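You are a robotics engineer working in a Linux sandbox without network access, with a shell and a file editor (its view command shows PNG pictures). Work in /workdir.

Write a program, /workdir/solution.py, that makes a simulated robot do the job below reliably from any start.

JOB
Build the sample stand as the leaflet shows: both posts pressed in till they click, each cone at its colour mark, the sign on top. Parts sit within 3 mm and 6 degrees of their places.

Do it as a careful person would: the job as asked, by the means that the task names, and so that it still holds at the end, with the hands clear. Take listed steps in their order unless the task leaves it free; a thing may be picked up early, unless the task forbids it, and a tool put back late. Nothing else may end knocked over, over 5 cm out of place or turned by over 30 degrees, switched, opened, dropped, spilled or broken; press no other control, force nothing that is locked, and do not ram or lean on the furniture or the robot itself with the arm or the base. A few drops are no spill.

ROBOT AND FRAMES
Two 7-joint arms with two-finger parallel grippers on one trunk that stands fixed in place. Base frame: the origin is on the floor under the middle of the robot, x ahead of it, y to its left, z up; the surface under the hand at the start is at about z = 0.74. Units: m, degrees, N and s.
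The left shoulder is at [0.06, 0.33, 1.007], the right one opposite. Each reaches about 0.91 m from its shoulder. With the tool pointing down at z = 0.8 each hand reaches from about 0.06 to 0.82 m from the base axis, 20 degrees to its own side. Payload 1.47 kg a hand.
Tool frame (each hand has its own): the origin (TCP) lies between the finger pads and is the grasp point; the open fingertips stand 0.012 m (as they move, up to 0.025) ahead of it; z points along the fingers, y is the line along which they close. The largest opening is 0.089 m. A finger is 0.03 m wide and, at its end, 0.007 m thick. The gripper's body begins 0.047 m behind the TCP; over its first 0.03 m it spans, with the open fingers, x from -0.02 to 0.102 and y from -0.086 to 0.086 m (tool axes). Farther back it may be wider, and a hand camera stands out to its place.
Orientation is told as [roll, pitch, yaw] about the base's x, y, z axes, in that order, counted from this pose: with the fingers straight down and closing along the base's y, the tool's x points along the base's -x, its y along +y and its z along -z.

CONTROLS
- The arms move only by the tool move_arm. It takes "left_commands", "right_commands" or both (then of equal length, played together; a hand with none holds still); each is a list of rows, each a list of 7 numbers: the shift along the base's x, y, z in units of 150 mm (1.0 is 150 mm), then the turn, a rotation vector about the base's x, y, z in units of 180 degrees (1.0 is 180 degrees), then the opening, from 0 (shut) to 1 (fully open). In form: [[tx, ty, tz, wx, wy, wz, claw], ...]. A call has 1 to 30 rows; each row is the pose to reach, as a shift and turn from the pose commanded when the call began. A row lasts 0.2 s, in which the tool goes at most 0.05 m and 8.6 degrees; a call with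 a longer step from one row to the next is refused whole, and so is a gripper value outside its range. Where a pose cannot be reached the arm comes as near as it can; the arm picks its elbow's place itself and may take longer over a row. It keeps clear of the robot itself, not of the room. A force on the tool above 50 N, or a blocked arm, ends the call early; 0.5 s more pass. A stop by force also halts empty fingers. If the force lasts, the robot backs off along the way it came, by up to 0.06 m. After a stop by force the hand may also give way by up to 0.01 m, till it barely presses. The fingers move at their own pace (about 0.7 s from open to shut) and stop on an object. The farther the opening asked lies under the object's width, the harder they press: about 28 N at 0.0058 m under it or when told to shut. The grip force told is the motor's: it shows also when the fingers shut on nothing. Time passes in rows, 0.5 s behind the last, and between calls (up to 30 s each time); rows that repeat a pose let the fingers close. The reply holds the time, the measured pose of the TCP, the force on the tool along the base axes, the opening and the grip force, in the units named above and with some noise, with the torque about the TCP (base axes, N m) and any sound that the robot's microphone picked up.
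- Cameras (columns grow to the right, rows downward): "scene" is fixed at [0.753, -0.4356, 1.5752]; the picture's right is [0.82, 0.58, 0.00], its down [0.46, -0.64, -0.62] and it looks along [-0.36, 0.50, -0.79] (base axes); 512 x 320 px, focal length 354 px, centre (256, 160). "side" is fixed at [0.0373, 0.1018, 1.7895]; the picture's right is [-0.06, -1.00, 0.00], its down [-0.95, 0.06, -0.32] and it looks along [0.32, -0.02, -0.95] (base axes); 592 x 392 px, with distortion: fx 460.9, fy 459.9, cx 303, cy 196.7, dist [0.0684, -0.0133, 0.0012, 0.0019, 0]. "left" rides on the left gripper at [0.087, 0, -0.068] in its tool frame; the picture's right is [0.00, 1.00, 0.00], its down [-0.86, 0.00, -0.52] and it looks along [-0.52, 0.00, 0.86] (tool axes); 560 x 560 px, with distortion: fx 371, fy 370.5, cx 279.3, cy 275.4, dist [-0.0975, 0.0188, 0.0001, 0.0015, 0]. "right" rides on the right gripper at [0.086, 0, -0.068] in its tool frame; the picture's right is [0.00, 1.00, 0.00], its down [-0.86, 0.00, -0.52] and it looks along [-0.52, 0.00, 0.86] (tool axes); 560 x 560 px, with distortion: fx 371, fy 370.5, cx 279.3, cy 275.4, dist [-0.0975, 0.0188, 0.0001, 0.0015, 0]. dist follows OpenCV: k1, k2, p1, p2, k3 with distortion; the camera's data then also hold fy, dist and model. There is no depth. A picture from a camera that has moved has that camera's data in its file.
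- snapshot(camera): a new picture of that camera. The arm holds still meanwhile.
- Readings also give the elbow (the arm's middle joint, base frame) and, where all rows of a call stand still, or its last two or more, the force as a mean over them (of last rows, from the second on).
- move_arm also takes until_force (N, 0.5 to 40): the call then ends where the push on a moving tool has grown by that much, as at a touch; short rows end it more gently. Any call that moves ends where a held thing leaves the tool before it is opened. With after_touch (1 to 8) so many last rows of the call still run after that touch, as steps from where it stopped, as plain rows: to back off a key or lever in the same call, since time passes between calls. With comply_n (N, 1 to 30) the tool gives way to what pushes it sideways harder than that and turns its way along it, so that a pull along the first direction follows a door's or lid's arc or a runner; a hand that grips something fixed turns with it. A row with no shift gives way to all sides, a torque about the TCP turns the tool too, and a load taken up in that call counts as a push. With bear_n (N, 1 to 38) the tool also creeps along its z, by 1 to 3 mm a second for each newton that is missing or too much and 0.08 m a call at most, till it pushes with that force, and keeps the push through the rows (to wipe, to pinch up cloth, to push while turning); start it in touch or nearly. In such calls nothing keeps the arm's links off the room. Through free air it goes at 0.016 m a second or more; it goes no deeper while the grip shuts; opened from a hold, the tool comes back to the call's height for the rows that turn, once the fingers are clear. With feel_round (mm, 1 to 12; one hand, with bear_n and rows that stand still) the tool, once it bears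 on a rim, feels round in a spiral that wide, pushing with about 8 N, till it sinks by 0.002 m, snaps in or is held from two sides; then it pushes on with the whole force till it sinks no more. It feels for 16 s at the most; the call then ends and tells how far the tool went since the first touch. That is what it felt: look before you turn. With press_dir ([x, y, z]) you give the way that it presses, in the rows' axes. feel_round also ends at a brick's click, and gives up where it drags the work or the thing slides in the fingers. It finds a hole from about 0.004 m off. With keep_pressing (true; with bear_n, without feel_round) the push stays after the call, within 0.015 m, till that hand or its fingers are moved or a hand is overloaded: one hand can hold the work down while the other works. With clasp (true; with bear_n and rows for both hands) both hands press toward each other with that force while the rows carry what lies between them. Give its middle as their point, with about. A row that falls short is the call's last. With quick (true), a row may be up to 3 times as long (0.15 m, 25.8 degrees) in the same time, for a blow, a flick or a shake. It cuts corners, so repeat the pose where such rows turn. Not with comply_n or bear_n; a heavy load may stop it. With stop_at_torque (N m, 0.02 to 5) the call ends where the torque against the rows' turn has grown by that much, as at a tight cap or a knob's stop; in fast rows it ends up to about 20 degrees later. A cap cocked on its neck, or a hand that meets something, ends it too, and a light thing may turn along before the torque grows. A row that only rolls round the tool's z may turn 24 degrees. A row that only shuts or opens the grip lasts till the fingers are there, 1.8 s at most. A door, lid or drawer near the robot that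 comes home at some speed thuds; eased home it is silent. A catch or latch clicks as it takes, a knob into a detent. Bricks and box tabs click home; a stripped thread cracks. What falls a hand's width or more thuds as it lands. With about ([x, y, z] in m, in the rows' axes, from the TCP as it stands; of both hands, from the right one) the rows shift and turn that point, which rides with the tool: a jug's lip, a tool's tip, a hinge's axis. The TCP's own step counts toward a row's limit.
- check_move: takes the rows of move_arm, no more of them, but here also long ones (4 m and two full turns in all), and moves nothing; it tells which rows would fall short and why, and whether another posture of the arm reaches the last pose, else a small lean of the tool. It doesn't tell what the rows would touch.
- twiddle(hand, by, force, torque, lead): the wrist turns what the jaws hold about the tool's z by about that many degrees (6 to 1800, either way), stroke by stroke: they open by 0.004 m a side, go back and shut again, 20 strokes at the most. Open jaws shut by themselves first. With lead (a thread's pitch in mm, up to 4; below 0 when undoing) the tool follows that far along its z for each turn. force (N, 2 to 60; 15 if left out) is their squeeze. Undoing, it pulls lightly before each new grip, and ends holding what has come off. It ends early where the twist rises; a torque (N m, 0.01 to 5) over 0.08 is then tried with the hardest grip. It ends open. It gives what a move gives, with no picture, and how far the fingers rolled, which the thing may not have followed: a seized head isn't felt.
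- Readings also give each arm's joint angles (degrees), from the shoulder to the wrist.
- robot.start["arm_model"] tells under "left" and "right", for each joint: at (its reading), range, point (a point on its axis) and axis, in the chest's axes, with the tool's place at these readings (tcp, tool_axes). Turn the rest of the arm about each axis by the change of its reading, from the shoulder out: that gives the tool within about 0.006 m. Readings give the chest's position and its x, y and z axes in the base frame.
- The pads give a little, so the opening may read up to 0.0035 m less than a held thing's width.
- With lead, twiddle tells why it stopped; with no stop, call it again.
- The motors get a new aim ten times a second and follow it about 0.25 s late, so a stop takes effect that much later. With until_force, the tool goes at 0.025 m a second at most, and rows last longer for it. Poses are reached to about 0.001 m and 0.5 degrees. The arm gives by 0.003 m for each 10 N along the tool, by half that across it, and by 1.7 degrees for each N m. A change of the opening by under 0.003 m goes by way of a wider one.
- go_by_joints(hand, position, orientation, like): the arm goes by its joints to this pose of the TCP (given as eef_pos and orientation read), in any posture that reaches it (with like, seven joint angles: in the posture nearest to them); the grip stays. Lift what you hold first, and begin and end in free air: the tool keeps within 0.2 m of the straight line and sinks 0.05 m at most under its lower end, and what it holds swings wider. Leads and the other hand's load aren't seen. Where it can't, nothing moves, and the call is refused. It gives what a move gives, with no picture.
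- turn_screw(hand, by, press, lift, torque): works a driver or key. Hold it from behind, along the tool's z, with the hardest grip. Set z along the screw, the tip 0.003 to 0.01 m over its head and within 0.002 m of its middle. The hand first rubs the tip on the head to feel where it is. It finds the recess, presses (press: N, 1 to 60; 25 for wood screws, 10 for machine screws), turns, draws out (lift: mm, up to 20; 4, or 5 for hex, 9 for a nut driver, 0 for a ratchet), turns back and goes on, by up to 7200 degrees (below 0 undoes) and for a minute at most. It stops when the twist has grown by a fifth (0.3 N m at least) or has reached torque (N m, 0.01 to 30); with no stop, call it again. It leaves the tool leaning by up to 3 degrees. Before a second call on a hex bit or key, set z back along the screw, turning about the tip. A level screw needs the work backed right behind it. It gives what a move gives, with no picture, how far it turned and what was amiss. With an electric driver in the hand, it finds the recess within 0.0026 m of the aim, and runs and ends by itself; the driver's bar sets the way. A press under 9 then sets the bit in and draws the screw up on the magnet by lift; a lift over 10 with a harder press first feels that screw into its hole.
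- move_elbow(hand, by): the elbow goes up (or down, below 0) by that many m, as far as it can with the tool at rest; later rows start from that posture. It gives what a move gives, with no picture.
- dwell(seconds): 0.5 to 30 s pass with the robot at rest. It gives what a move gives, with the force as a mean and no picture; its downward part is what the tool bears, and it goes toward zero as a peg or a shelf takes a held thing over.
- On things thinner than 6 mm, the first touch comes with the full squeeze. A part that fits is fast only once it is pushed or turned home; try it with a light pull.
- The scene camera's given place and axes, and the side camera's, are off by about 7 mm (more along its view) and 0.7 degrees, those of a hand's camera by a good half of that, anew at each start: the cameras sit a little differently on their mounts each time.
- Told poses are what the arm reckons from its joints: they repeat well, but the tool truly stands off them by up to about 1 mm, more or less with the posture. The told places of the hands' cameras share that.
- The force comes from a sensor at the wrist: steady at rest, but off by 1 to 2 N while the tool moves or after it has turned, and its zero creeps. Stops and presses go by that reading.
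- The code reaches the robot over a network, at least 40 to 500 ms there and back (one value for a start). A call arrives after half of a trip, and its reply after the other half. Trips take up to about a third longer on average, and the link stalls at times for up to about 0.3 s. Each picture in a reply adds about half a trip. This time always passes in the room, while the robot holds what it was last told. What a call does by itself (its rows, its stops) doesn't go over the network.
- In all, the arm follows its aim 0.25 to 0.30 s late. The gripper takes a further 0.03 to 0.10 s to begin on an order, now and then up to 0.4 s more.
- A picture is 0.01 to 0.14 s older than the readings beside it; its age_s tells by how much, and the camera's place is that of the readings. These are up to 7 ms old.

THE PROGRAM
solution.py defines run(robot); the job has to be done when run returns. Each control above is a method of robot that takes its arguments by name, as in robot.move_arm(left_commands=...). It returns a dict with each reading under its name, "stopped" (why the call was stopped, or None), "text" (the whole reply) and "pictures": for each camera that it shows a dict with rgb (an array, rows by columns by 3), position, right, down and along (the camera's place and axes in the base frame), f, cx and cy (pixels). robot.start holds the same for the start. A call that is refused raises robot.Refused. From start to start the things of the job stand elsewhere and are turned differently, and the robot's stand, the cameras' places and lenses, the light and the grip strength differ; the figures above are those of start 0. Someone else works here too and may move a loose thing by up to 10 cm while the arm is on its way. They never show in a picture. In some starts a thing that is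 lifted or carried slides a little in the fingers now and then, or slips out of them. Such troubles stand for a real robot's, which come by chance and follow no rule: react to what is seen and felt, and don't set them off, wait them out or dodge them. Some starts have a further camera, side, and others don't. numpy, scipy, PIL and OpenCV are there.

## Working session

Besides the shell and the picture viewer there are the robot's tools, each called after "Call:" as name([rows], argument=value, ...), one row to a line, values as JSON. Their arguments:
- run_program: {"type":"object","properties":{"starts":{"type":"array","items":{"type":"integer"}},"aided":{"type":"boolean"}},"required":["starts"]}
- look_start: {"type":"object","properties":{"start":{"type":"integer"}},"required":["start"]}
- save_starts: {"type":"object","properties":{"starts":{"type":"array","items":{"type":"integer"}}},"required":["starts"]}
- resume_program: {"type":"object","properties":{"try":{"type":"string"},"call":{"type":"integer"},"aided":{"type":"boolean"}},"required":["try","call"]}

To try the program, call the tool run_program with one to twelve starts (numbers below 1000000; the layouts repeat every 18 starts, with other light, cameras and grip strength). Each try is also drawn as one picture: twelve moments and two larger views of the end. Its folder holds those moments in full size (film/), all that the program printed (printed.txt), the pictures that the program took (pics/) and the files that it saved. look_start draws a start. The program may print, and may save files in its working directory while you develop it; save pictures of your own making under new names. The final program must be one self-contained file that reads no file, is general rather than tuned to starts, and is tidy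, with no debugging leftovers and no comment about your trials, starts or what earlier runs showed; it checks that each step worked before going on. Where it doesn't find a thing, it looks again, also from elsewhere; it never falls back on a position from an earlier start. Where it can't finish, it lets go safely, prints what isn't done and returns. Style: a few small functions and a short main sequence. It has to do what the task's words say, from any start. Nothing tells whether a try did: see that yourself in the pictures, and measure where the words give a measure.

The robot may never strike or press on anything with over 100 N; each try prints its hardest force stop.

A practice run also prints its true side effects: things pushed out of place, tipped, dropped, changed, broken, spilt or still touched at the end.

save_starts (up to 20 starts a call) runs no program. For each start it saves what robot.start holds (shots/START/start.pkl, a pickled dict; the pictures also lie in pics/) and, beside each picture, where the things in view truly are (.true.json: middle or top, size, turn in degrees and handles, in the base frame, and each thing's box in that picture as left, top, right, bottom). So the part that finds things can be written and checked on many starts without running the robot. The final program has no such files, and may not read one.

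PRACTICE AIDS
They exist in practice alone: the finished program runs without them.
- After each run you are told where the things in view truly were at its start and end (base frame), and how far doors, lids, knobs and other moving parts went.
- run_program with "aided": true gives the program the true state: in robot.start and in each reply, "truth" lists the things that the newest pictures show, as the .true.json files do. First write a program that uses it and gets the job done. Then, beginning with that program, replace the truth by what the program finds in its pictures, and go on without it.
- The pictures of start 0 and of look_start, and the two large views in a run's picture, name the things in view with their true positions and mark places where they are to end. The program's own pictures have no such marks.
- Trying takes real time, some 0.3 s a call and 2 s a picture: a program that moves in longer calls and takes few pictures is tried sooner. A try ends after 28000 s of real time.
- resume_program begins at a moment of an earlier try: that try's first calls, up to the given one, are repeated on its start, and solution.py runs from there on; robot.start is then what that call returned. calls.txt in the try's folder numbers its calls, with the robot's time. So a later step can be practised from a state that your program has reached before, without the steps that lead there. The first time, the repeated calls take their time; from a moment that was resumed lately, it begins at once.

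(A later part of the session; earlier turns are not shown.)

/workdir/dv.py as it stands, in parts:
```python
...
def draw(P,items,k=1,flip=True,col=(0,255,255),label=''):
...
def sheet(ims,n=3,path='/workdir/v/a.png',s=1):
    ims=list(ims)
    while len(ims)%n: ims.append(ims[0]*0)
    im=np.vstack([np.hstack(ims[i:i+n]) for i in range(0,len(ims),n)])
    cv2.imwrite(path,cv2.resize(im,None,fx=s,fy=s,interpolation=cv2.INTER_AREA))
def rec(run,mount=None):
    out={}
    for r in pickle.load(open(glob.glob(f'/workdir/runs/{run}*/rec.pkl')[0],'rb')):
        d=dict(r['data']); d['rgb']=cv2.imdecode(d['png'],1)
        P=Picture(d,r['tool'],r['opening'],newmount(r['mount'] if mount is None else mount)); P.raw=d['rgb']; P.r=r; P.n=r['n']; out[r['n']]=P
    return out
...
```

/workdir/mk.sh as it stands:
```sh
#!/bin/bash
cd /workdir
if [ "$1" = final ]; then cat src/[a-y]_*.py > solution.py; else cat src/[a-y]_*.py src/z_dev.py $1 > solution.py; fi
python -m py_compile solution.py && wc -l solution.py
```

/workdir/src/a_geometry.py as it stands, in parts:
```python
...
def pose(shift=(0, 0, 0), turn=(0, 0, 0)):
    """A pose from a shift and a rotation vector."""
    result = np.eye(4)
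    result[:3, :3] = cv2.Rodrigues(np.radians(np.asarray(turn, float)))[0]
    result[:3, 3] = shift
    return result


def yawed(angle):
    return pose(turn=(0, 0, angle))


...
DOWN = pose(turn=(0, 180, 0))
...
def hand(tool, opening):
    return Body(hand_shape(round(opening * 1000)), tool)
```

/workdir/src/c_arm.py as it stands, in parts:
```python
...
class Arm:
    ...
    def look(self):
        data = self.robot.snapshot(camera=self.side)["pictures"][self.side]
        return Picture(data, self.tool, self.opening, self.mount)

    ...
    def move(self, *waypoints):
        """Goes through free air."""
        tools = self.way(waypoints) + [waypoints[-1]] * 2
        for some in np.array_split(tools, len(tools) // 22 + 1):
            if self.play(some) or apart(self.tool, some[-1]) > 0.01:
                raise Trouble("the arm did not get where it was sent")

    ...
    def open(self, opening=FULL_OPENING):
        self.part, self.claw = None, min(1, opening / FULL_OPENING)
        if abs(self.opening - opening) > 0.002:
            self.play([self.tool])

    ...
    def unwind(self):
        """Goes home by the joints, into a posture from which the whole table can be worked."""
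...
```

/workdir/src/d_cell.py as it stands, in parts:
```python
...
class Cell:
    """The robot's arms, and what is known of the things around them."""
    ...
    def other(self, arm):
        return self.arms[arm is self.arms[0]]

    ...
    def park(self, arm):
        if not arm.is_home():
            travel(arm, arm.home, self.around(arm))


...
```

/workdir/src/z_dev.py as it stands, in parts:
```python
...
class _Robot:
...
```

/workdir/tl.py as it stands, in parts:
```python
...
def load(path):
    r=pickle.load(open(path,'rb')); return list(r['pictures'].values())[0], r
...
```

Call:
run_program(starts=[11,12,13,15])

```text
start 11: the program ran to its end; ended at 641 s after 321 calls; force stops 0; side effects: none; picture: runs/014_start11/film.png
truly, at the start (base frame, m): white hole plate middle [0.29, 0.11, 0.768], turned -90.0 degrees; red sample cone middle [0.471, -0.332, 0.802], turned -54.0 degrees; cream sample cone middle [0.385, -0.22, 0.802], turned -90.0 degrees; green sample cone middle [0.568, -0.25, 0.802], turned 80.0 degrees; header sign middle [0.311, -0.161, 0.778], turned -91.0 degrees; wooden post middle [0.405, 0.16, 0.835], turned -90.0 degrees; wooden post middle [0.495, 0.16, 0.835], turned -90.0 degrees; slate stand base middle [0.435, -0.03, 0.762], turned -90.0 degrees; sample kit board middle [0.405, -0.03, 0.754], turned -90.0 degrees; stand leaflet middle [0.754, -0.015, 0.873], turned -93.0 degrees
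truly, at the end (base frame, m): white hole plate middle [0.434, -0.029, 0.821], turned -90.0 degrees; red sample cone middle [0.435, 0.033, 0.822], turned 131.0 degrees; cream sample cone middle [0.432, -0.027, 0.823], turned -75.0 degrees; green sample cone middle [0.435, -0.09, 0.822], turned 76.0 degrees; header sign middle [0.435, -0.029, 0.933], turned 90.0 degrees; wooden post middle [0.435, 0.078, 0.84], turned 64.0 degrees; wooden post middle [0.435, -0.138, 0.84], turned -176.0 degrees; blue tape gun middle [0.399, 0.579, 0.769], turned 10.0 degrees; address label middle [0.58, 0.715, 0.815], turned -90.0 degrees
DROP post 1 0.45; post 1: it slipped out of the fingers
DROP post 2 0.78; post 2: it slipped out of the fingers
DROP sign 0.52; sign: it slipped out of the fingers
The stand is built.
calls 321 pictures 87 clock 640.8 cpu 107

start 12: the program ran to its end; ended at 648 s after 345 calls; force stops 0; side effects: none; picture: runs/014_start12/film.png
truly, at the start (base frame, m): white hole plate middle [0.29, 0.06, 0.768], turned -90.0 degrees; red sample cone middle [0.426, -0.409, 0.79], turned 103.0 degrees; cream sample cone middle [0.346, -0.284, 0.802], turned -169.0 degrees; green sample cone middle [0.511, -0.345, 0.802], turned -132.0 degrees; header sign middle [0.29, -0.23, 0.778], turned -90.0 degrees; wooden post middle [0.405, 0.11, 0.835], turned -90.0 degrees; wooden post middle [0.495, 0.11, 0.835], turned -90.0 degrees; slate stand base middle [0.435, -0.08, 0.762], turned -90.0 degrees; sample kit board middle [0.405, -0.08, 0.754], turned -90.0 degrees; stand leaflet middle [0.718, -0.196, 0.873], turned -82.0 degrees
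truly, at the end (base frame, m): white hole plate middle [0.435, -0.08, 0.821], turned -90.0 degrees; red sample cone middle [0.435, -0.019, 0.822], turned 172.0 degrees; cream sample cone middle [0.435, -0.08, 0.822], turned -141.0 degrees; green sample cone middle [0.435, -0.141, 0.822], turned 113.0 degrees; header sign middle [0.342, -0.102, 0.778], turned -91.0 degrees; wooden post middle [0.435, 0.028, 0.84], turned -92.0 degrees; wooden post middle [0.435, -0.188, 0.84], turned -103.0 degrees; blue tape gun middle [0.399, 0.529, 0.769], turned 10.0 degrees
DROP hole plate 0.47; hole plate: it slipped out of the fingers
hole plate: the fingers met something on their way
DROP cone 2 0.72; cone 2: it slipped out of the fingers
DROP cone 3 0.59; cone 3: it slipped out of the fingers
cone 3: it is no longer where it was
DROP sign 0.88; sign: it slipped out of the fingers
sign: no grip takes it to its place
sign: no grip takes it to its place
sign: no grip takes it to its place
sign: no grip takes it to its place
sign: no grip takes it to its place
Stopped: the sign could not be put in its place. Not in place: sign
calls 345 pictures 101 clock 647.5 cpu 75

start 13: the program ran to its end; ended at 583 s after 242 calls; force stops 0; side effects: none; picture: runs/014_start13/film.png
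truly, at the start (base frame, m): white hole plate middle [0.34, 0.11, 0.768], turned -90.0 degrees; red sample cone middle [0.478, -0.376, 0.79], turned 76.0 degrees; cream sample cone middle [0.398, -0.28, 0.802], turned -104.0 degrees; green sample cone middle [0.616, -0.253, 0.802], turned -45.0 degrees; header sign middle [0.34, -0.18, 0.778], turned -90.0 degrees; wooden post middle [0.455, 0.16, 0.835], turned -90.0 degrees; wooden post middle [0.545, 0.16, 0.835], turned -90.0 degrees; slate stand base middle [0.485, -0.03, 0.762], turned -90.0 degrees; sample kit board middle [0.455, -0.03, 0.754], turned -90.0 degrees
truly, at the end (base frame, m): white hole plate middle [0.34, 0.11, 0.768], turned -90.0 degrees; red sample cone middle [0.478, -0.376, 0.79], turned 76.0 degrees; cream sample cone middle [0.398, -0.28, 0.802], turned -104.0 degrees; green sample cone middle [0.616, -0.253, 0.802], turned -45.0 degrees; header sign middle [0.34, -0.18, 0.778], turned -90.0 degrees; wooden post middle [0.485, -0.138, 0.84], turned 88.0 degrees; wooden post middle [0.478, 0.188, 0.762], turned 176.0 degrees; blue tape gun middle [0.449, 0.579, 0.769], turned 10.0 degrees
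DROP post 1 0.78; post 1: it slipped out of the fingers
post 1: it slipped out of the fingers
DROP post 2 0.91; post 2: it slipped out of the fingers
post 2: the fingers met something on their way
post 2: the fingers met something on their way
post 2: the fingers met something on their way
post 2: the fingers met something on their way
post 2: the fingers met something on their way
Stopped: the post 2 could not be put in its place. Not in place: post 2, hole plate, cone 1, cone 2, cone 3, sign
calls 242 pictures 69 clock 582.7 cpu 110

start 15: the program ran to its end; ended at 633 s after 340 calls; force stops 0; side effects: none; picture: runs/014_start15/film.png
truly, at the start (base frame, m): white hole plate middle [0.29, 0.16, 0.768], turned -90.0 degrees; red sample cone middle [0.445, -0.245, 0.802], turned -90.0 degrees; cream sample cone middle [0.385, -0.17, 0.802], turned -90.0 degrees; green sample cone middle [0.568, -0.169, 0.802], turned -55.0 degrees; header sign middle [0.29, -0.13, 0.778], turned -90.0 degrees; wooden post middle [0.405, 0.21, 0.835], turned -90.0 degrees; wooden post middle [0.495, 0.21, 0.835], turned -90.0 degrees; slate stand base middle [0.435, 0.02, 0.762], turned -90.0 degrees; sample kit board middle [0.405, 0.02, 0.754], turned -90.0 degrees; stand leaflet middle [0.758, 0.114, 0.873], turned -86.0 degrees
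truly, at the end (base frame, m): white hole plate middle [0.435, 0.019, 0.821], turned -90.0 degrees; red sample cone middle [0.437, 0.079, 0.823], turned -17.0 degrees; cream sample cone middle [0.436, 0.02, 0.822], turned -73.0 degrees; green sample cone middle [0.435, -0.042, 0.822], turned 38.0 degrees; header sign middle [0.435, 0.019, 0.933], turned 90.0 degrees; wooden post middle [0.435, 0.128, 0.84], turned -99.0 degrees; wooden post middle [0.435, -0.088, 0.84], turned -106.0 degrees; blue tape gun middle [0.399, 0.629, 0.769], turned 10.0 degrees
DROP hole plate 0.47; hole plate: it slipped out of the fingers
DROP cone 2 0.72; cone 2: it slipped out of the fingers
cone 3: it is no longer where it was
DROP cone 3 0.59; cone 3: it slipped out of the fingers
DROP sign 0.88; sign: it slipped out of the fingers
The stand is built.
calls 340 pictures 96 clock 633.3 cpu 93
```

View /workdir/runs/014_start12/film.png

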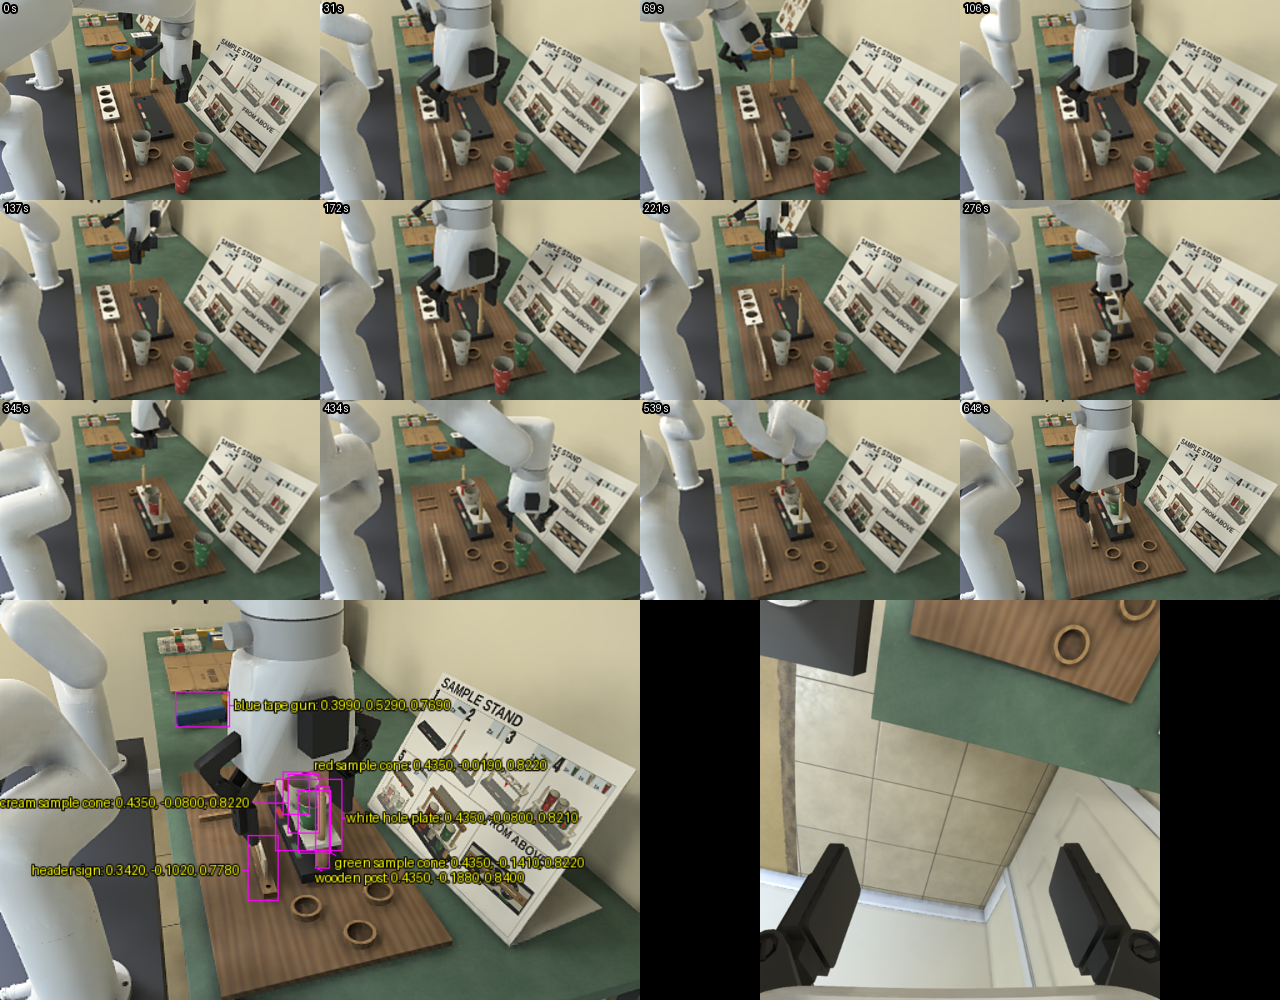

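View /workdir/runs/014_start13/film.png

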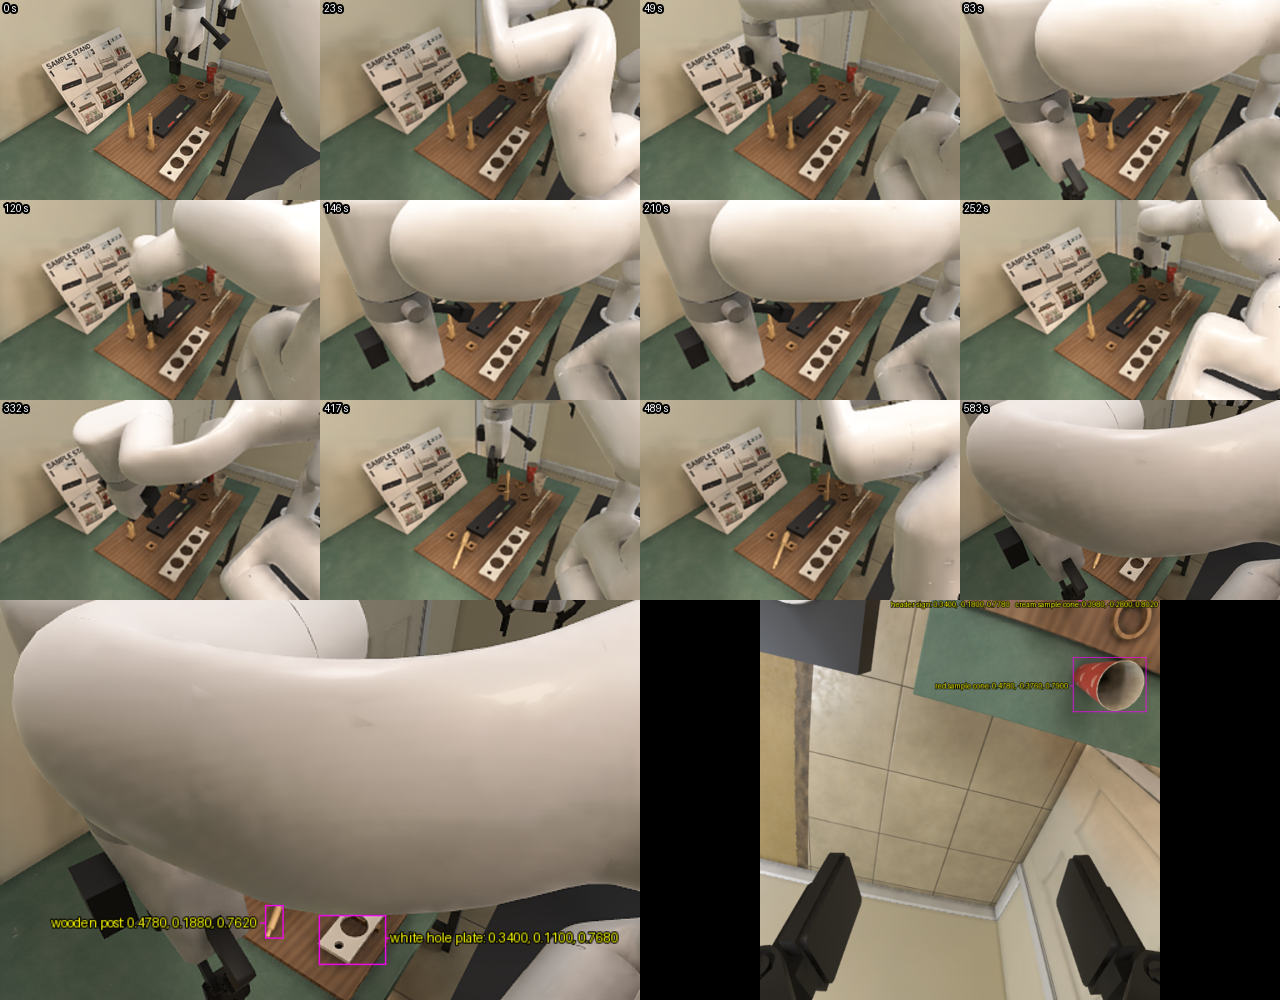

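```bash
cd /workdir && cat lg.sh res.py ed.py dv.py; W=190 ./lg.sh 014_start13 100 250 | head -150
```

```text
#!/bin/bash
# lg.sh RUN [from call] [to call] [all]: key lines of a run's log
awk -v a=${2:-0} -v b=${3:-99999} '{c=substr($1,2)+0; if (c>=a && c<=b) print}' /workdir/runs/$1*/log.txt | { if [ -z "$4" ]; then grep -v "^\[[^]]*\]   [lr] [0-9]* .*w 0\.[0-9]*$\|  picture\|accept -> .* (0\."; else cat; fi; } | grep -v "tint\|mark_of" | sed 's/ [0-9]*s cpu[0-9]*\]/]/; s/stopped in row/STOP/; s/ tilt0.0//; s/{.until_force.: \([0-9]*\)}/uf\1/' | cut -c1-${W:-175}
"""res.py RUN CALL [extra code]: dev build that resumes with the knowledge the run had at its first picture after CALL"""
import re,subprocess
from dv import *
run,call=sys.argv[1],int(sys.argv[2]); log=open(glob.glob(f'runs/{run}*/log.txt')[0]).read()
pics=[(int(c),int(n)) for c,n in re.findall(r'^\[(\d+) .*picture (\d+)',log,re.M)]
n=next((n for c,n in pics if c>call),pics[-1][1]); R=pickle.load(open(glob.glob(f'runs/{run}*/rec.pkl')[0],'rb')); r=R[n-1]
tints=[float(x) for x in re.findall(r'calibrate ->.*\n.*tint -> (\S+)\n.*tint -> (\S+)\n.*tint -> (\S+)',log) for x in x]
if not tints: old=open(glob.glob(f'runs/{run}*/solution.py')[0]).read(); S=eval(re.search(r'^_S = (.*)$',old,re.M)[1]); tints=S['tints']; mounts=S['mounts']
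else: mounts={x['side']:x['mount'].round(7).tolist() for x in R if not np.allclose(x['mount'],np.eye(4))}
S=dict(known=[(a,T.round(7).tolist(),bool(s)) for a,T,s in r['known']],mounts=mounts,tints=tints)
open('extra.py','w').write(f'''
_S = {S!r}
def survey(cell):
    for k, arm in enumerate(cell.arms):
        arm.mount, arm.mark_tints = np.array(_S["mounts"][arm.side]), _S["tints"][3 * k:3 * k + 3]
        arm.claw = min(1, arm.opening / FULL_OPENING)
    for name, T, seated in _S["known"]:
        for t in [cell.base, cell.leaflet, *cell.parts]:
            if t.name == name: t.pose, t.seated, t.clicked = np.array(T), seated, seated
    _after(cell)
def _after(cell): pass
_mount = mount
def mount(cell, part):
    if not part.seated: _mount(cell, part)
'''+'\n'.join(sys.argv[3:])+'\n')
subprocess.run(['./mk.sh','extra.py']); print('picture',n,[(a,s) for a,T,s in r['known'] if s])
def sub(f,a,b,n=1):
    f='/workdir/src/'+[x for x in __import__('os').listdir('/workdir/src') if x.startswith(f)][0]
    s=open(f).read(); assert s.count(a)>=1,(f,a[:60]); assert n==0 or s.count(a)==1,('many',a[:60]); open(f,'w').write(s.replace(a,b))
def redef(f,name,new):
    import re
    f='/workdir/src/'+[x for x in __import__('os').listdir('/workdir/src') if x.startswith(f)][0]
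    s=open(f).read(); m=re.search(r'^def '+name+r'\(.*?(?=^\S|\Z)',s+'',re.S|re.M) if False else None
    lines=s.split('\n'); i=[k for k,l in enumerate(lines) if l.lstrip().startswith('def '+name+'(')]; assert len(i)==1,(name,i); i=i[0]
    ind=len(lines[i])-len(lines[i].lstrip()); j=i+1
    while j<len(lines) and (not lines[j].strip() or len(lines[j])-len(lines[j].lstrip())>ind): j+=1
    while not lines[j-1].strip(): j-=1
    lines[i:j]=new.strip('\n').split('\n') if new.strip() else []
    open(f,'w').write('\n'.join(lines))
import glob,json,pickle,sys,time,os
exec(''.join(open(f).read() for f in sorted(glob.glob('/workdir/src/[a-y]_*.py'))))
R0=np.diag([-1.,1,-1])
def toolpose(r,h):
    T=np.eye(4); T[:3,:3]=Rotation.from_euler('xyz',r[h+'_orientation'],degrees=True).as_matrix()@R0; T[:3,3]=r[h+'_eef_pos']; return T
NOM=pose((0.0865,0,-0.0677),(-24.39,-24.39,87.58))
def newmount(m): return m if m[0,3]>0.05 else NOM@m
def loadp(path,mount=np.eye(4)):
    r=pickle.load(open(path,'rb')); h,p=list(r['pictures'].items())[0]; q=r['readings']
    P=Picture(p,toolpose(q,h),q[h+'_opening'],newmount(mount)); P.raw=p['rgb']; P.truth=r.get('truth'); return P
def loads(s,h,mount=np.eye(4)):
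    r=pickle.load(open(f'/workdir/shots/{s}/start.pkl','rb')); p=r['pictures'][h]
    P=Picture(p,toolpose(r,h),r[h+'_opening'],newmount(mount)); P.raw=p['rgb']; th={}
    for f in glob.glob(f'/workdir/shots/{s}/pics/*.true.json'):
        for t in json.load(open(f))['things']: th[(t['name'],tuple(t['centre']))]=t
    P.truth=list(th.values()); return P
def draw(P,items,k=1,flip=True,col=(0,255,255),label=''):
    im=cv2.resize(np.ascontiguousarray(P.raw[...,::-1]),None,fx=k,fy=k,interpolation=cv2.INTER_CUBIC)
    for sh,T in items:
        i,px,n=P.outline(sh,T,150*k); ok=P.shows(apply(T,sh.points[i]))
        for u,o in zip(px,ok):
            if abs(u).max()<2000: cv2.circle(im,tuple(int(v) for v in ((u+0.5)*k-0.5)*16),10*(1+(k>1)),col if o else (255,0,0),-1,cv2.LINE_AA,4)
    im=im[::-1,::-1].copy() if flip else im
    cv2.putText(im,label,(5,im.shape[0]-8),0,0.55,(255,255,0),1)
    return im
def sheet(ims,n=3,path='/workdir/v/a.png',s=1):
    ims=list(ims)
    while len(ims)%n: ims.append(ims[0]*0)
    im=np.vstack([np.hstack(ims[i:i+n]) for i in range(0,len(ims),n)])
    cv2.imwrite(path,cv2.resize(im,None,fx=s,fy=s,interpolation=cv2.INTER_AREA))
def rec(run,mount=None):
    out={}
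    for r in pickle.load(open(glob.glob(f'/workdir/runs/{run}*/rec.pkl')[0],'rb')):
        d=dict(r['data']); d['rgb']=cv2.imdecode(d['png'],1)
        P=Picture(d,r['tool'],r['opening'],newmount(r['mount'] if mount is None else mount)); P.raw=d['rgb']; P.r=r; P.n=r['n']; out[r['n']]=P
    return out
def fm(T): return f"({T[0,3]:.4f},{T[1,3]:.4f},{T[2,3]:.4f}) tilt{norm(lean_of(T[:3,2])):.1f} yaw{np.degrees(np.arctan2(T[1,0],T[0,0])):.2f}"
def shape_of(name): return {'base':BASE,'leaf':LEAFLET,'post':POST,'hole':PLATE,'cone':CONE,'sign':SIGN}[name[:4]]
def show(P,extra=(),k=1):
    items=[(shape_of(n),T) for n,T,_ in P.r['known'] if T is not None]
    return draw(P,list(extra) or items,k,label=str(P.n))
[100] track -> BASE (0.4848,-0.0296,0.7618) yaw-90.0 share 0.82 views 0.9
[100] track -> CONE (0.3981,-0.2796,0.8030) yaw-1.6 share 0.88 views 1.0
[100] track -> CONE (0.4782,-0.3786,0.7871) yaw-0.4 share 0.82 views 1.0
[100] track -> CONE (0.6162,-0.2531,0.8025) yaw-1.5 share 0.86 views 0.9
[100] track -> SIGN (0.3397,-0.1798,0.7774) yaw90.0 share 0.84 views 1.0
[100] track -> POST (0.4860,-0.1379,0.8395) yaw-90.0 share 0.10 views 0.9
[100] accept -> post 1 False of 0.10/0.9
[100] accept -> post 1 False of 0.40/0.6 0.30/1.1 0.27/1.5 0.25/1.4 0.24/1.0
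[100] accept -> post 1 False of 0.38/0.8 0.28/1.5 0.27/2.0 0.26/1.9 0.23/1.4
[100] accept -> post 1 False of 0.43/0.7 0.36/0.9 0.29/1.7 0.28/0.6 0.23/1.6
[102] track -> BASE (0.4847,-0.0290,0.7620) yaw-89.9 share 0.91 views 1.0
[102] track -> POST (0.5443,0.1606,0.8362) yaw-0.6 share 0.56 views 0.7
[102] track -> PLATE (0.3400,0.1106,0.7685) yaw90.1 share 0.96 views 1.0
[102] track -> POST (0.4742,-0.0305,0.7823) tilt92.9 yaw-6.0 share 0.76 views 1.0
[102] is_seated -> False [-107.2  -11.1  -57.2]
[105] track -> POST (0.4746,-0.0309,0.7824) tilt92.9 yaw-6.0 share 0.79 views 1.0
[105] track -> POST (0.5447,0.1607,0.8363) yaw-0.6 share 0.60 views 0.9
[105] track -> SIGN (0.3405,-0.1797,0.7775) yaw90.1 share 0.89 views 0.9
[105] track -> BASE (0.4855,-0.0294,0.7620) yaw-89.9 share 0.93 views 1.0
[106] plan_pick -> right grip 3 (0.4768,-0.0339,0.8014) tilt6.5 yaw-89.8
[109] track -> POST (0.4744,-0.0314,0.7823) tilt92.8 yaw-6.0 share 0.86 views 1.0
[111]   r 15 uf4 [0.4768, -0.0349, 0.7994] [-6.8, 0.4, -89.7] F [0.5, 0.1, 0.0] w 0.0307 STOP 15 (right hand): the force on the tool change
[112] track -> POST (0.4744,-0.0312,0.7827) tilt92.9 yaw-6.1 share 0.87 views 1.0
[116] track_held -> POST (0.4735,-0.0310,0.8224) tilt92.8 yaw-6.2 share 0.84 views 0.5 moved(tool) [-0.4  0.   0.2] [-0.   0.1 -0. ]
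[116] hand_over 
[119] track_held -> POST (0.4497,-0.0103,0.8770) tilt46.4 yaw50.1 share 0.78 views 0.6 moved(tool) [ 0.  -0.  -0.2] [0.  0.1 0.1]
[124] track -> POST (0.4503,-0.0098,0.8775) tilt46.4 yaw50.1 share 0.82 views 0.8
[127] track -> POST (0.4507,-0.0093,0.8773) tilt46.4 yaw50.2 share 0.76 views 0.9
[133] track_held -> POST (0.4504,-0.0094,0.8775) tilt46.5 yaw50.1 share 0.74 views 0.7 moved(tool) [0.5 0.2 0.7] [-0.2 -0.1 -0. ]
[137] track_held -> POST (0.4853,-0.1381,0.8729) tilt0.1 yaw-149.8 share 0.79 views 0.7 moved(tool) [ 0.3 -0.2 -0.1] [ 0.1  0.1 -0. ]
[137] track -> BASE (0.4856,-0.0296,0.7622) yaw-89.9 share 0.91 views 0.8
[137] measure_stand -> (0.4855,-0.0297,0.7621) yaw-89.9
[138] insert goal (0.4860,-0.1370,0.8898) tilt0.1 yaw60.1 off [-0.1 -0.1 19.6] [ 0.14 -0.4  -0.36]
[139]   l 13 uf4 [0.4853, -0.1376, 0.8907] [-0.2, -0.3, 59.7] F [0.1, -0.3, -0.3] w 0.0127 heard: snap STOP 12 (left hand): the force on the tool changed
[139] insert -> True off [-0.7 -0.6  0.9] [ 0.11 -0.26 -0.36]
[146] track -> BASE (0.4849,-0.0295,0.7621) yaw-89.9 share 0.92 views 0.9
[146] track -> CONE (0.3981,-0.2797,0.8029) yaw-1.6 share 0.88 views 1.0
[146] track -> CONE (0.4791,-0.3784,0.7870) yaw-0.4 share 0.85 views 0.8
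[146] track -> CONE (0.6164,-0.2528,0.8025) yaw-1.5 share 0.84 views 1.0
[146] track -> SIGN (0.3399,-0.1798,0.7775) yaw90.1 share 0.77 views 1.0
[146] track -> POST (0.4848,-0.1374,0.8405) tilt0.2 yaw-150.3 share 0.80 views 1.0
[146] is_seated -> True [-0.2 -0.8  0.9]
[146] mount =========== post 2
[150] track -> POST (0.5453,0.1605,0.8364) yaw-0.6 share 0.73 views 1.0
[150] is_seated -> False [-82.1  60.1  -3.3]
[151] plan_pick -> left grip 0 (0.5453,0.1605,0.8859) yaw74.4
[154] track -> POST (0.5453,0.1604,0.8365) yaw-0.6 share 0.88 views 1.0
[157] track -> POST (0.5455,0.1608,0.8363) yaw-0.6 share 0.86 views 1.0
[161] track_held -> POST (0.5452,0.1600,0.8654) tilt1.0 yaw-0.4 share 0.83 views 0.7 moved(tool) [ 0.5  0.2 10.7] [-0.1  0.7 -0. ]
[162] DROP post 2 0.91 (0.4853,0.0784,0.8736) yaw0.1
[164] travel TROUBLE it slipped out of the fingers
[164] fit_in TROUBLE it slipped out of the fingers
[167] track -> BASE (0.4859,-0.0301,0.7622) yaw-89.9 share 0.92 views 0.9
[167] track -> PLATE (0.3405,0.1099,0.7686) yaw90.1 share 0.98 views 1.0
[167] track -> POST (0.4858,0.0791,0.8397) yaw-89.9 share 0.07 views 0.9
[167] accept -> post 2 False of 0.07/0.9
[169] track -> BASE (0.4862,-0.0299,0.7619) yaw-89.8 share 0.89 views 0.8
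[169] track -> PLATE (0.3415,0.1095,0.7683) yaw90.0 share 0.87 views 1.0
[169] track -> POST (0.4929,0.0863,0.8395) tilt0.7 yaw-87.9 share 0.23 views 0.9
[169] accept -> post 2 False of 0.23/0.9
[169] accept -> post 2 False of 0.49/0.3 0.31/1.6 0.28/1.6 0.27/1.5 0.21/1.6
[171] track -> PLATE (0.3411,0.1101,0.7684) yaw90.1 share 0.96 views 1.0
[171] track -> POST (0.4783,0.1880,0.7614) tilt92.9 yaw-69.6 share 0.76 views 1.0
[171] is_seated -> False [-109.7   -7.   -78.2]
[174] track -> POST (0.4787,0.1884,0.7615) tilt92.9 yaw-69.7 share 0.68 views 1.0
[174] track -> PLATE (0.3404,0.1102,0.7684) yaw90.1 share 0.96 views 0.8
[174] track -> CONE (0.6171,-0.2530,0.8027) yaw-1.5 share 0.86 views 1.0
[174] track -> SIGN (0.3407,-0.1799,0.7775) yaw90.1 share 0.94 views 1.0
[174] track -> BASE (0.4857,-0.0298,0.7621) yaw-89.9 share 0.92 views 0.9
[175] plan_pick -> left grip 5 (0.4798,0.1855,0.7806) tilt0.1 yaw110.5
[178] track -> POST (0.4788,0.1888,0.7620) tilt92.9 yaw-69.7 share 0.84 views 1.0
[180]   l 15 uf4 [0.4798, 0.1862, 0.793] [0.1, -0.3, 110.4] F [-0.7, 0.1, 0.9] w 0.0316 STOP 13 (left hand): the force on the tool changed
[181] track -> POST (0.4787,0.1888,0.7624) tilt92.9 yaw-69.6 share 0.88 views 1.0
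[182] take TROUBLE the fingers met something on their way
[185] track -> POST (0.4787,0.1875,0.7622) tilt92.9 yaw-69.6 share 0.80 views 1.0
[185] is_seated -> False [-109.2   -6.6  -77.4]
[187] track -> POST (0.4783,0.1872,0.7621) tilt92.9 yaw-69.7 share 0.70 views 1.0
[187] track -> PLATE (0.3403,0.1095,0.7683) yaw90.1 share 0.96 views 0.8
[187] track -> CONE (0.6174,-0.2536,0.8028) yaw-1.5 share 0.83 views 1.0
[187] track -> SIGN (0.3408,-0.1804,0.7775) yaw90.1 share 0.96 views 1.0
[187] track -> BASE (0.4857,-0.0304,0.7621) yaw-89.9 share 0.92 views 0.9
[188] plan_pick -> left grip 6 (0.4940,0.1451,0.7814) tilt0.1 yaw110.5
[191] track -> POST (0.4786,0.1884,0.7624) tilt93.0 yaw-69.7 share 0.84 views 1.0
[193]   l 15 uf4 [0.4942, 0.1469, 0.7926] [0.2, 0.2, 110.4] F [-0.3, -0.5, 0.3] w 0.04 STOP 13 (left hand): the force on the tool changed
[194] track -> POST (0.4786,0.1884,0.7629) tilt93.0 yaw-69.7 share 0.83 views 1.0
[195] take TROUBLE the fingers met something on their way
[198] track -> POST (0.4787,0.1876,0.7628) tilt93.0 yaw-69.6 share 0.82 views 1.0
[198] is_seated -> False [-109.3   -6.6  -76.8]
[200] track -> POST (0.4781,0.1874,0.7627) tilt93.0 yaw-69.7 share 0.67 views 1.0
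[200] track -> PLATE (0.3402,0.1098,0.7684) yaw90.1 share 0.97 views 0.8
[200] track -> CONE (0.6178,-0.2536,0.8029) yaw-1.5 share 0.86 views 1.0
[200] track -> SIGN (0.3408,-0.1804,0.7775) yaw90.1 share 0.92 views 1.0
[200] track -> BASE (0.4858,-0.0301,0.7622) yaw-89.9 share 0.91 views 0.9
[201] plan_pick -> left grip 3 (0.4792,0.1846,0.7818) yaw-69.5
[205] track -> POST (0.4787,0.1881,0.7627) tilt93.0 yaw-69.6 share 0.83 views 1.0
[207]   l 15 uf4 [0.4792, 0.1855, 0.7933] [0.1, -0.2, -69.5] F [0.1, -0.2, 1.0] w 0.0313 STOP 13 (left hand): the force on the tool changed
[208] track -> POST (0.4788,0.1882,0.7628) tilt93.0 yaw-69.7 share 0.85 views 1.0
[209] take TROUBLE the fingers met something on their way
[213] track -> POST (0.4788,0.1876,0.7627) tilt93.0 yaw-69.6 share 0.83 views 1.0
[213] is_seated -> False [-109.4   -6.5  -76.9]
[215] track -> POST (0.4782,0.1872,0.7626) tilt93.0 yaw-69.6 share 0.70 views 1.0
[215] track -> PLATE (0.3403,0.1095,0.7684) yaw90.1 share 0.96 views 0.8
[215] track -> CONE (0.6182,-0.2539,0.8030) yaw-1.5 share 0.84 views 1.0
[215] track -> SIGN (0.3410,-0.1806,0.7776) yaw90.2 share 0.94 views 1.0
[215] track -> BASE (0.4860,-0.0303,0.7622) yaw-89.8 share 0.91 views 0.9
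[216] plan_pick -> left grip 4 (0.4939,0.1451,0.7819) yaw-69.5
[220] track -> POST (0.4787,0.1881,0.7627) tilt93.0 yaw-69.7 share 0.87 views 0.8
[222]   l 15 uf4 [0.4937, 0.1466, 0.7927] [0.2, -0.1, -69.8] F [0.1, -0.2, 0.9] w 0.04 STOP 13 (left hand): the force on the tool changed
[223] track -> POST (0.4788,0.1883,0.7632) tilt93.0 yaw-69.6 share 0.86 views 0.8
[224] take TROUBLE the fingers met something on their way
[228] track -> POST (0.4785,0.1876,0.7631) tilt93.0 yaw-69.6 share 0.82 views 1.0
[228] is_seated -> False [-109.5   -6.8  -76.6]
[230] track -> POST (0.4785,0.1870,0.7629) tilt93.0 yaw-69.7 share 0.70 views 1.0
[230] track -> PLATE (0.3407,0.1096,0.7684) yaw90.1 share 0.96 views 0.9
[230] track -> CONE (0.6179,-0.2539,0.8029) yaw-1.5 share 0.84 views 1.0
[230] track -> SIGN (0.3410,-0.1805,0.7776) yaw90.1 share 0.92 views 1.0
[230] track -> BASE (0.4861,-0.0302,0.7621) yaw-89.9 share 0.91 views 0.9
[231] plan_pick -> left grip 9 (0.4824,0.1765,0.7856) tilt20.0 yaw110.5
[234] track -> POST (0.4788,0.1878,0.7632) tilt93.0 yaw-69.7 share 0.85 views 1.0
[236]   l 15 uf4 [0.4844, 0.1728, 0.7968] [0.0, -20.2, 110.7] F [-0.1, 0.3, 0.5] w 0.0313 STOP 13 (left hand): the force on the tool changed
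[237] track -> POST (0.4788,0.1876,0.7631) tilt93.1 yaw-69.7 share 0.83 views 1.0
[238] take TROUBLE the fingers met something on their way
[241] track -> POST (0.4787,0.1874,0.7631) tilt93.1 yaw-69.6 share 0.82 views 1.0
[241] is_seated -> False [-109.3   -6.7  -76.6]
[241] mount TROUBLE the post 2 could not be put in its place
```

```bash
cd /workdir && cat > extra.py <<'EOF'
def run(robot):
    robot = _Robot(robot); cell = Cell(robot); l, r = cell.arms
    for a in cell.arms: a.unwind()
    cell.park(l)
    r.move(pose((0.45, -0.1, 1.0), (0, 0, -90)) @ DOWN)
    l.move(pose((0.45, 0.32, 1.1), (0, 0, 90)) @ DOWN, pose((0.45, 0.2, 1.0)) @ pose(turn=(-60, 0, 0)) @ yawed(90) @ DOWN)
    out = []
    for o in (0.0888, 0.06, 0.022):
        r.open(o); p = l.look(); out.append((p.n, r.tool, r.opening))
    r.move(pose((0.45, -0.1, 1.0), (0, 0, -180)) @ DOWN); p = l.look(); out.append((p.n, r.tool, r.opening))
    _pk.dump(_rec, open("rec.pkl", "wb")); _pk.dump(out, open("other.pkl", "wb"))
EOF
./mk.sh extra.py; grep -h "DROP" -A12 runs/014_start1[1-5]/log.txt | grep -i "DROP\|is_seated" | cut -c1-120; for r in 11 12 13 15; do grep -h "DROP\|is_seated -> False\|plan_pick ->\|hand_over" runs/014_start$r/log.txt | grep -A3 DROP | cut -c1-120; done
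```

```text
1199 solution.py
[47 113s cpu27] DROP post 1 0.45 (0.4687,0.0278,0.8755) tilt0.0 yaw2.6
[115 252s cpu59] DROP post 2 0.78 (0.4354,0.0773,0.8725) tilt0.0 yaw-15.0
[283 567s cpu100] DROP sign 0.52 (0.3403,-0.0727,0.9177) tilt0.0 yaw89.4
[96 192s cpu32] DROP hole plate 0.47 (0.2941,-0.0094,0.8759) tilt0.1 yaw90.0
[182 338s cpu44] DROP cone 2 0.72 (0.4326,-0.1064,0.9959) tilt0.1 yaw-127.6
[233 443s cpu56] DROP cone 3 0.59 (0.4677,-0.2287,0.9922) tilt0.1 yaw7.9
[314 594s cpu68] DROP sign 0.88 (0.3545,-0.0797,0.9666) tilt0.0 yaw89.9
[47 125s cpu29] DROP post 1 0.78 (0.4824,-0.1049,0.8739) tilt0.0 yaw-0.3
[162 408s cpu93] DROP post 2 0.91 (0.4853,0.0784,0.8736) tilt0.0 yaw0.1
[93 176s cpu32] DROP hole plate 0.47 (0.2951,0.0908,0.8762) tilt0.1 yaw90.3
[168 304s cpu43] DROP cone 2 0.72 (0.4387,-0.0224,0.9920) tilt0.3 yaw-121.5
[235 450s cpu75] DROP cone 3 0.59 (0.4603,-0.0551,0.9325) tilt0.0 yaw-22.9
[284 531s cpu81] DROP sign 0.88 (0.3551,0.0195,0.9673) tilt0.0 yaw90.0
[47 113s cpu27] DROP post 1 0.45 (0.4687,0.0278,0.8755) tilt0.0 yaw2.6
[56 156s cpu53] is_seated -> False [-240.6  141.1  -80.8]
[60 163s cpu55] plan_pick -> left grip 6 (0.5340,0.1007,0.7847) tilt7.8 yaw0.9
[70 178s cpu55] hand_over 
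--
[115 252s cpu59] DROP post 2 0.78 (0.4354,0.0773,0.8725) tilt0.0 yaw-15.0
[124 292s cpu84] is_seated -> False [ 20.5   4.1 -57.6]
[128 299s cpu86] plan_pick -> left grip 3 (0.4399,0.0597,0.8001) tilt1.8 yaw100.9
[138 315s cpu86] hand_over 
--
[283 567s cpu100] DROP sign 0.52 (0.3403,-0.0727,0.9177) tilt0.0 yaw89.4
[292 587s cpu104] is_seated -> False [  85.5 -109.2 -154.6]
[296 593s cpu105] plan_pick -> right grip 0 (0.3248,-0.1518,0.7960) tilt0.0 yaw89.0
[96 192s cpu32] DROP hole plate 0.47 (0.2941,-0.0094,0.8759) tilt0.1 yaw90.0
[105 215s cpu36] is_seated -> False [-104.1 -140.6  -50.8]
[108 220s cpu37] plan_pick -> right grip 0 (0.2938,0.0122,0.7792) tilt0.0 yaw-89.6
[118 238s cpu37] is_seated -> False [-103.2 -140.7  -52.1]
--
[182 338s cpu44] DROP cone 2 0.72 (0.4326,-0.1064,0.9959) tilt0.1 yaw-127.6
[192 371s cpu51] is_seated -> False [126.   -0.8   1.5]
[196 377s cpu52] plan_pick -> right grip 0 (0.4318,-0.1421,0.8677) tilt3.4 yaw-98.1
[221 428s cpu54] is_seated -> False [203.4  75.9 -17.6]
--
[233 443s cpu56] DROP cone 3 0.59 (0.4677,-0.2287,0.9922) tilt0.1 yaw7.9
[242 465s cpu60] is_seated -> False [103.  -21.9 -47.2]
[246 472s cpu62] plan_pick -> right grip 8 (0.4479,-0.2759,0.7849) tilt26.3 yaw-29.8
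[256 488s cpu62] hand_over 
--
[314 594s cpu68] DROP sign 0.88 (0.3545,-0.0797,0.9666) tilt0.0 yaw89.9
[323 615s cpu72] is_seated -> False [  22.   -92.8 -153.6]
[328 624s cpu72] is_seated -> False [  23.   -93.1 -153.8]
[332 629s cpu73] is_seated -> False [  22.8  -93.  -153.9]
[47 125s cpu29] DROP post 1 0.78 (0.4824,-0.1049,0.8739) tilt0.0 yaw-0.3
[57 176s cpu57] is_seated -> False [  1.8 -15.2 -58.3]
[61 184s cpu59] plan_pick -> right grip 6 (0.4683,-0.0959,0.8031) tilt3.4 yaw-87.1
[71 201s cpu59] hand_over 
--
[162 408s cpu93] DROP post 2 0.91 (0.4853,0.0784,0.8736) tilt0.0 yaw0.1
[171 432s cpu100] is_seated -> False [-109.7   -7.   -78.2]
[175 440s cpu102] plan_pick -> left grip 5 (0.4798,0.1855,0.7806) tilt0.1 yaw110.5
[185 460s cpu102] is_seated -> False [-109.2   -6.6  -77.4]
[93 176s cpu32] DROP hole plate 0.47 (0.2951,0.0908,0.8762) tilt0.1 yaw90.3
[102 196s cpu36] is_seated -> False [-115.5 -144.3  -53.5]
[106 202s cpu37] plan_pick -> left grip 0 (0.2912,0.1484,0.7778) tilt0.0 yaw90.3
[132 252s cpu39] is_seated -> False [191.4 -51.1 -20. ]
--
[168 304s cpu43] DROP cone 2 0.72 (0.4387,-0.0224,0.9920) tilt0.3 yaw-121.5
[178 336s cpu50] is_seated -> False [126.1  -0.2  -1.2]
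[182 342s cpu51] plan_pick -> right grip 0 (0.4334,-0.0418,0.8658) tilt3.6 yaw-94.6
[207 391s cpu53] is_seated -> False [127.4 132.3 -19.6]
--
[235 450s cpu75] DROP cone 3 0.59 (0.4603,-0.0551,0.9325) tilt0.0 yaw-22.9
[244 468s cpu77] is_seated -> False [ 26.3  57.4 -19.4]
[248 475s cpu78] plan_pick -> right grip 0 (0.4929,-0.0684,0.8478) tilt0.0 yaw-175.5
[272 517s cpu80] is_seated -> False [ 149.7 -144.8 -155.3]
--
[284 531s cpu81] DROP sign 0.88 (0.3551,0.0195,0.9673) tilt0.0 yaw90.0
[293 557s cpu89] is_seated -> False [  21.9 -129.5 -171.5]
[297 563s cpu90] plan_pick -> right grip 4 (0.3188,-0.1143,0.7826) tilt6.4 yaw-92.2
[307 578s cpu91] hand_over 
```

Call:
run_program(starts=[11], aided=true)

```text
start 11: the program ran to its end; ended at 20 s after 12 calls; force stops 0; side effects: none; picture: runs/015_start11/film.png
truly, at the start (base frame, m): white hole plate middle [0.29, 0.11, 0.768], turned -90.0 degrees; red sample cone middle [0.471, -0.332, 0.802], turned -54.0 degrees; cream sample cone middle [0.385, -0.22, 0.802], turned -90.0 degrees; green sample cone middle [0.568, -0.25, 0.802], turned 80.0 degrees; header sign middle [0.311, -0.161, 0.778], turned -91.0 degrees; wooden post middle [0.405, 0.16, 0.835], turned -90.0 degrees; wooden post middle [0.495, 0.16, 0.835], turned -90.0 degrees; slate stand base middle [0.435, -0.03, 0.762], turned -90.0 degrees; sample kit board middle [0.405, -0.03, 0.754], turned -90.0 degrees; stand leaflet middle [0.754, -0.015, 0.873], turned -93.0 degrees
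truly, at the end (base frame, m): white hole plate middle [0.29, 0.11, 0.768], turned -90.0 degrees; red sample cone middle [0.471, -0.332, 0.802], turned -54.0 degrees; cream sample cone middle [0.385, -0.22, 0.802], turned -90.0 degrees; green sample cone middle [0.568, -0.25, 0.802], turned 80.0 degrees; header sign middle [0.311, -0.161, 0.778], turned -91.0 degrees; wooden post middle [0.405, 0.16, 0.835], turned -90.0 degrees; wooden post middle [0.495, 0.16, 0.835], turned -90.0 degrees; slate stand base middle [0.435, -0.03, 0.762], turned -90.0 degrees; sample kit board middle [0.405, -0.03, 0.754], turned -90.0 degrees; stand leaflet middle [0.754, -0.015, 0.873], turned -93.0 degrees
```

```bash
cd /workdir && cat > t36.py <<'EOF'
from dv import *
R=rec('015_start11'); O=pickle.load(open('runs/015_start11/other.pkl','rb'))
sheet([draw(R[n],[hand(t,o)],1,label=str(o)) for n,t,o in O],2)
EOF
python t36.py
```

```text
(no output)
```

View /workdir/v/a.png

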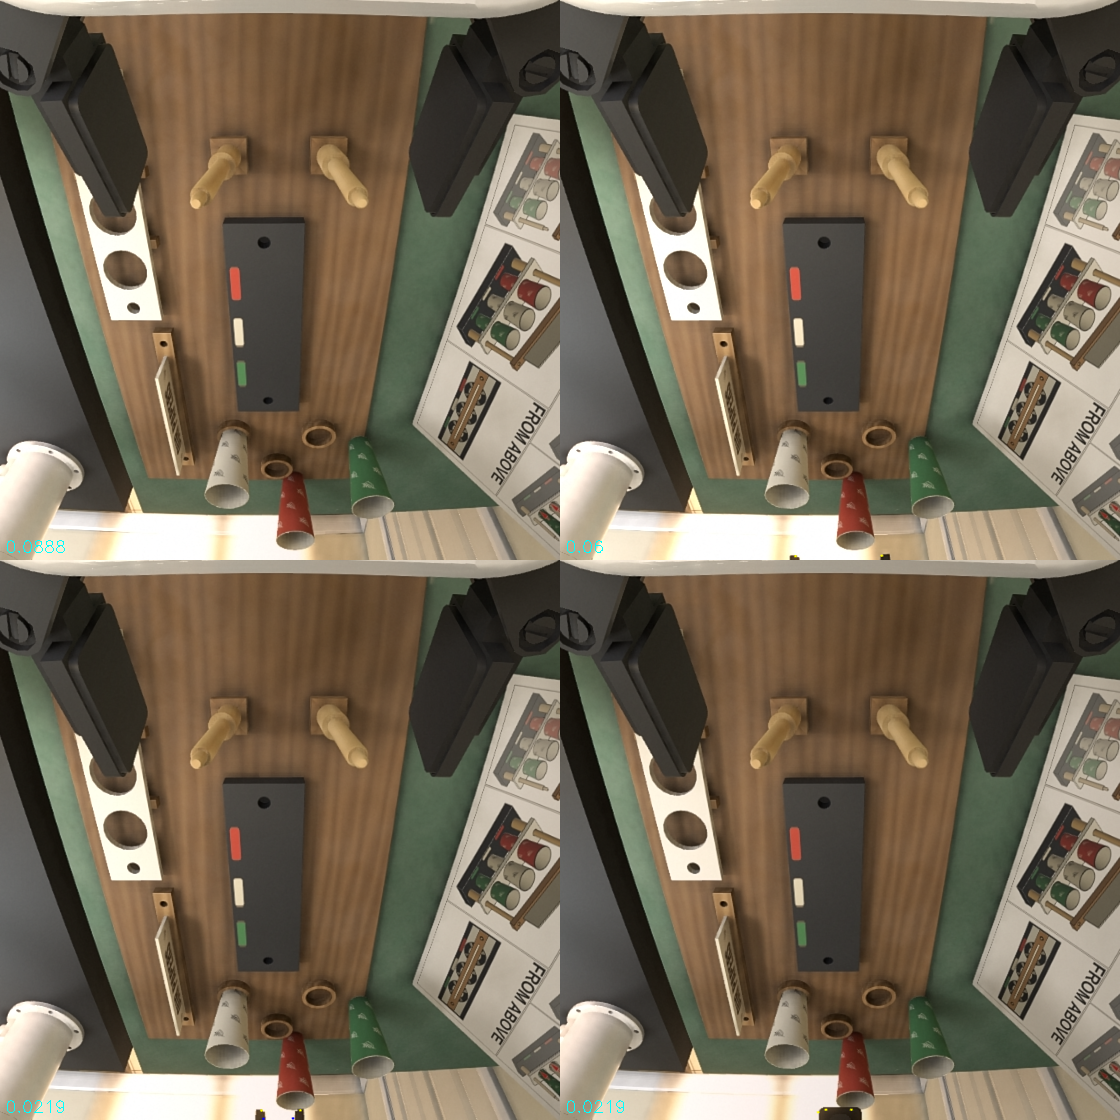

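```bash
cd /workdir && sed -i 's/pose((0.45, 0.32, 1.1), (0, 0, 90)) @ DOWN, pose((0.45, 0.2, 1.0)) @ pose(turn=(-60, 0, 0)) @ yawed(90) @ DOWN/pose((0.45, 0.32, 1.1), (0, 0, -90)) @ DOWN, pose((0.45, 0.14, 1.08)) @ pose(turn=(-60, 0, 0)) @ yawed(-90) @ DOWN/' extra.py && ./mk.sh extra.py
```

```text
1199 solution.py
```

Call:
run_program(starts=[11], aided=true)

```text
start 11: the program ran to its end; ended at 25 s after 13 calls; force stops 0; side effects: none; picture: runs/016_start11/film.png
truly, at the start (base frame, m): white hole plate middle [0.29, 0.11, 0.768], turned -90.0 degrees; red sample cone middle [0.471, -0.332, 0.802], turned -54.0 degrees; cream sample cone middle [0.385, -0.22, 0.802], turned -90.0 degrees; green sample cone middle [0.568, -0.25, 0.802], turned 80.0 degrees; header sign middle [0.311, -0.161, 0.778], turned -91.0 degrees; wooden post middle [0.405, 0.16, 0.835], turned -90.0 degrees; wooden post middle [0.495, 0.16, 0.835], turned -90.0 degrees; slate stand base middle [0.435, -0.03, 0.762], turned -90.0 degrees; sample kit board middle [0.405, -0.03, 0.754], turned -90.0 degrees; stand leaflet middle [0.754, -0.015, 0.873], turned -93.0 degrees
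truly, at the end (base frame, m): white hole plate middle [0.29, 0.11, 0.768], turned -90.0 degrees; red sample cone middle [0.471, -0.332, 0.802], turned -54.0 degrees; cream sample cone middle [0.385, -0.22, 0.802], turned -90.0 degrees; green sample cone middle [0.568, -0.25, 0.802], turned 80.0 degrees; header sign middle [0.311, -0.161, 0.778], turned -91.0 degrees; wooden post middle [0.405, 0.16, 0.835], turned -90.0 degrees; wooden post middle [0.495, 0.16, 0.835], turned -90.0 degrees; slate stand base middle [0.435, -0.03, 0.762], turned -90.0 degrees; sample kit board middle [0.405, -0.03, 0.754], turned -90.0 degrees; stand leaflet middle [0.754, -0.015, 0.873], turned -93.0 degrees
```

```bash
cd /workdir && sed -i 's/015_/016_/g' t36.py && python t36.py
```

```text
(no output)
```

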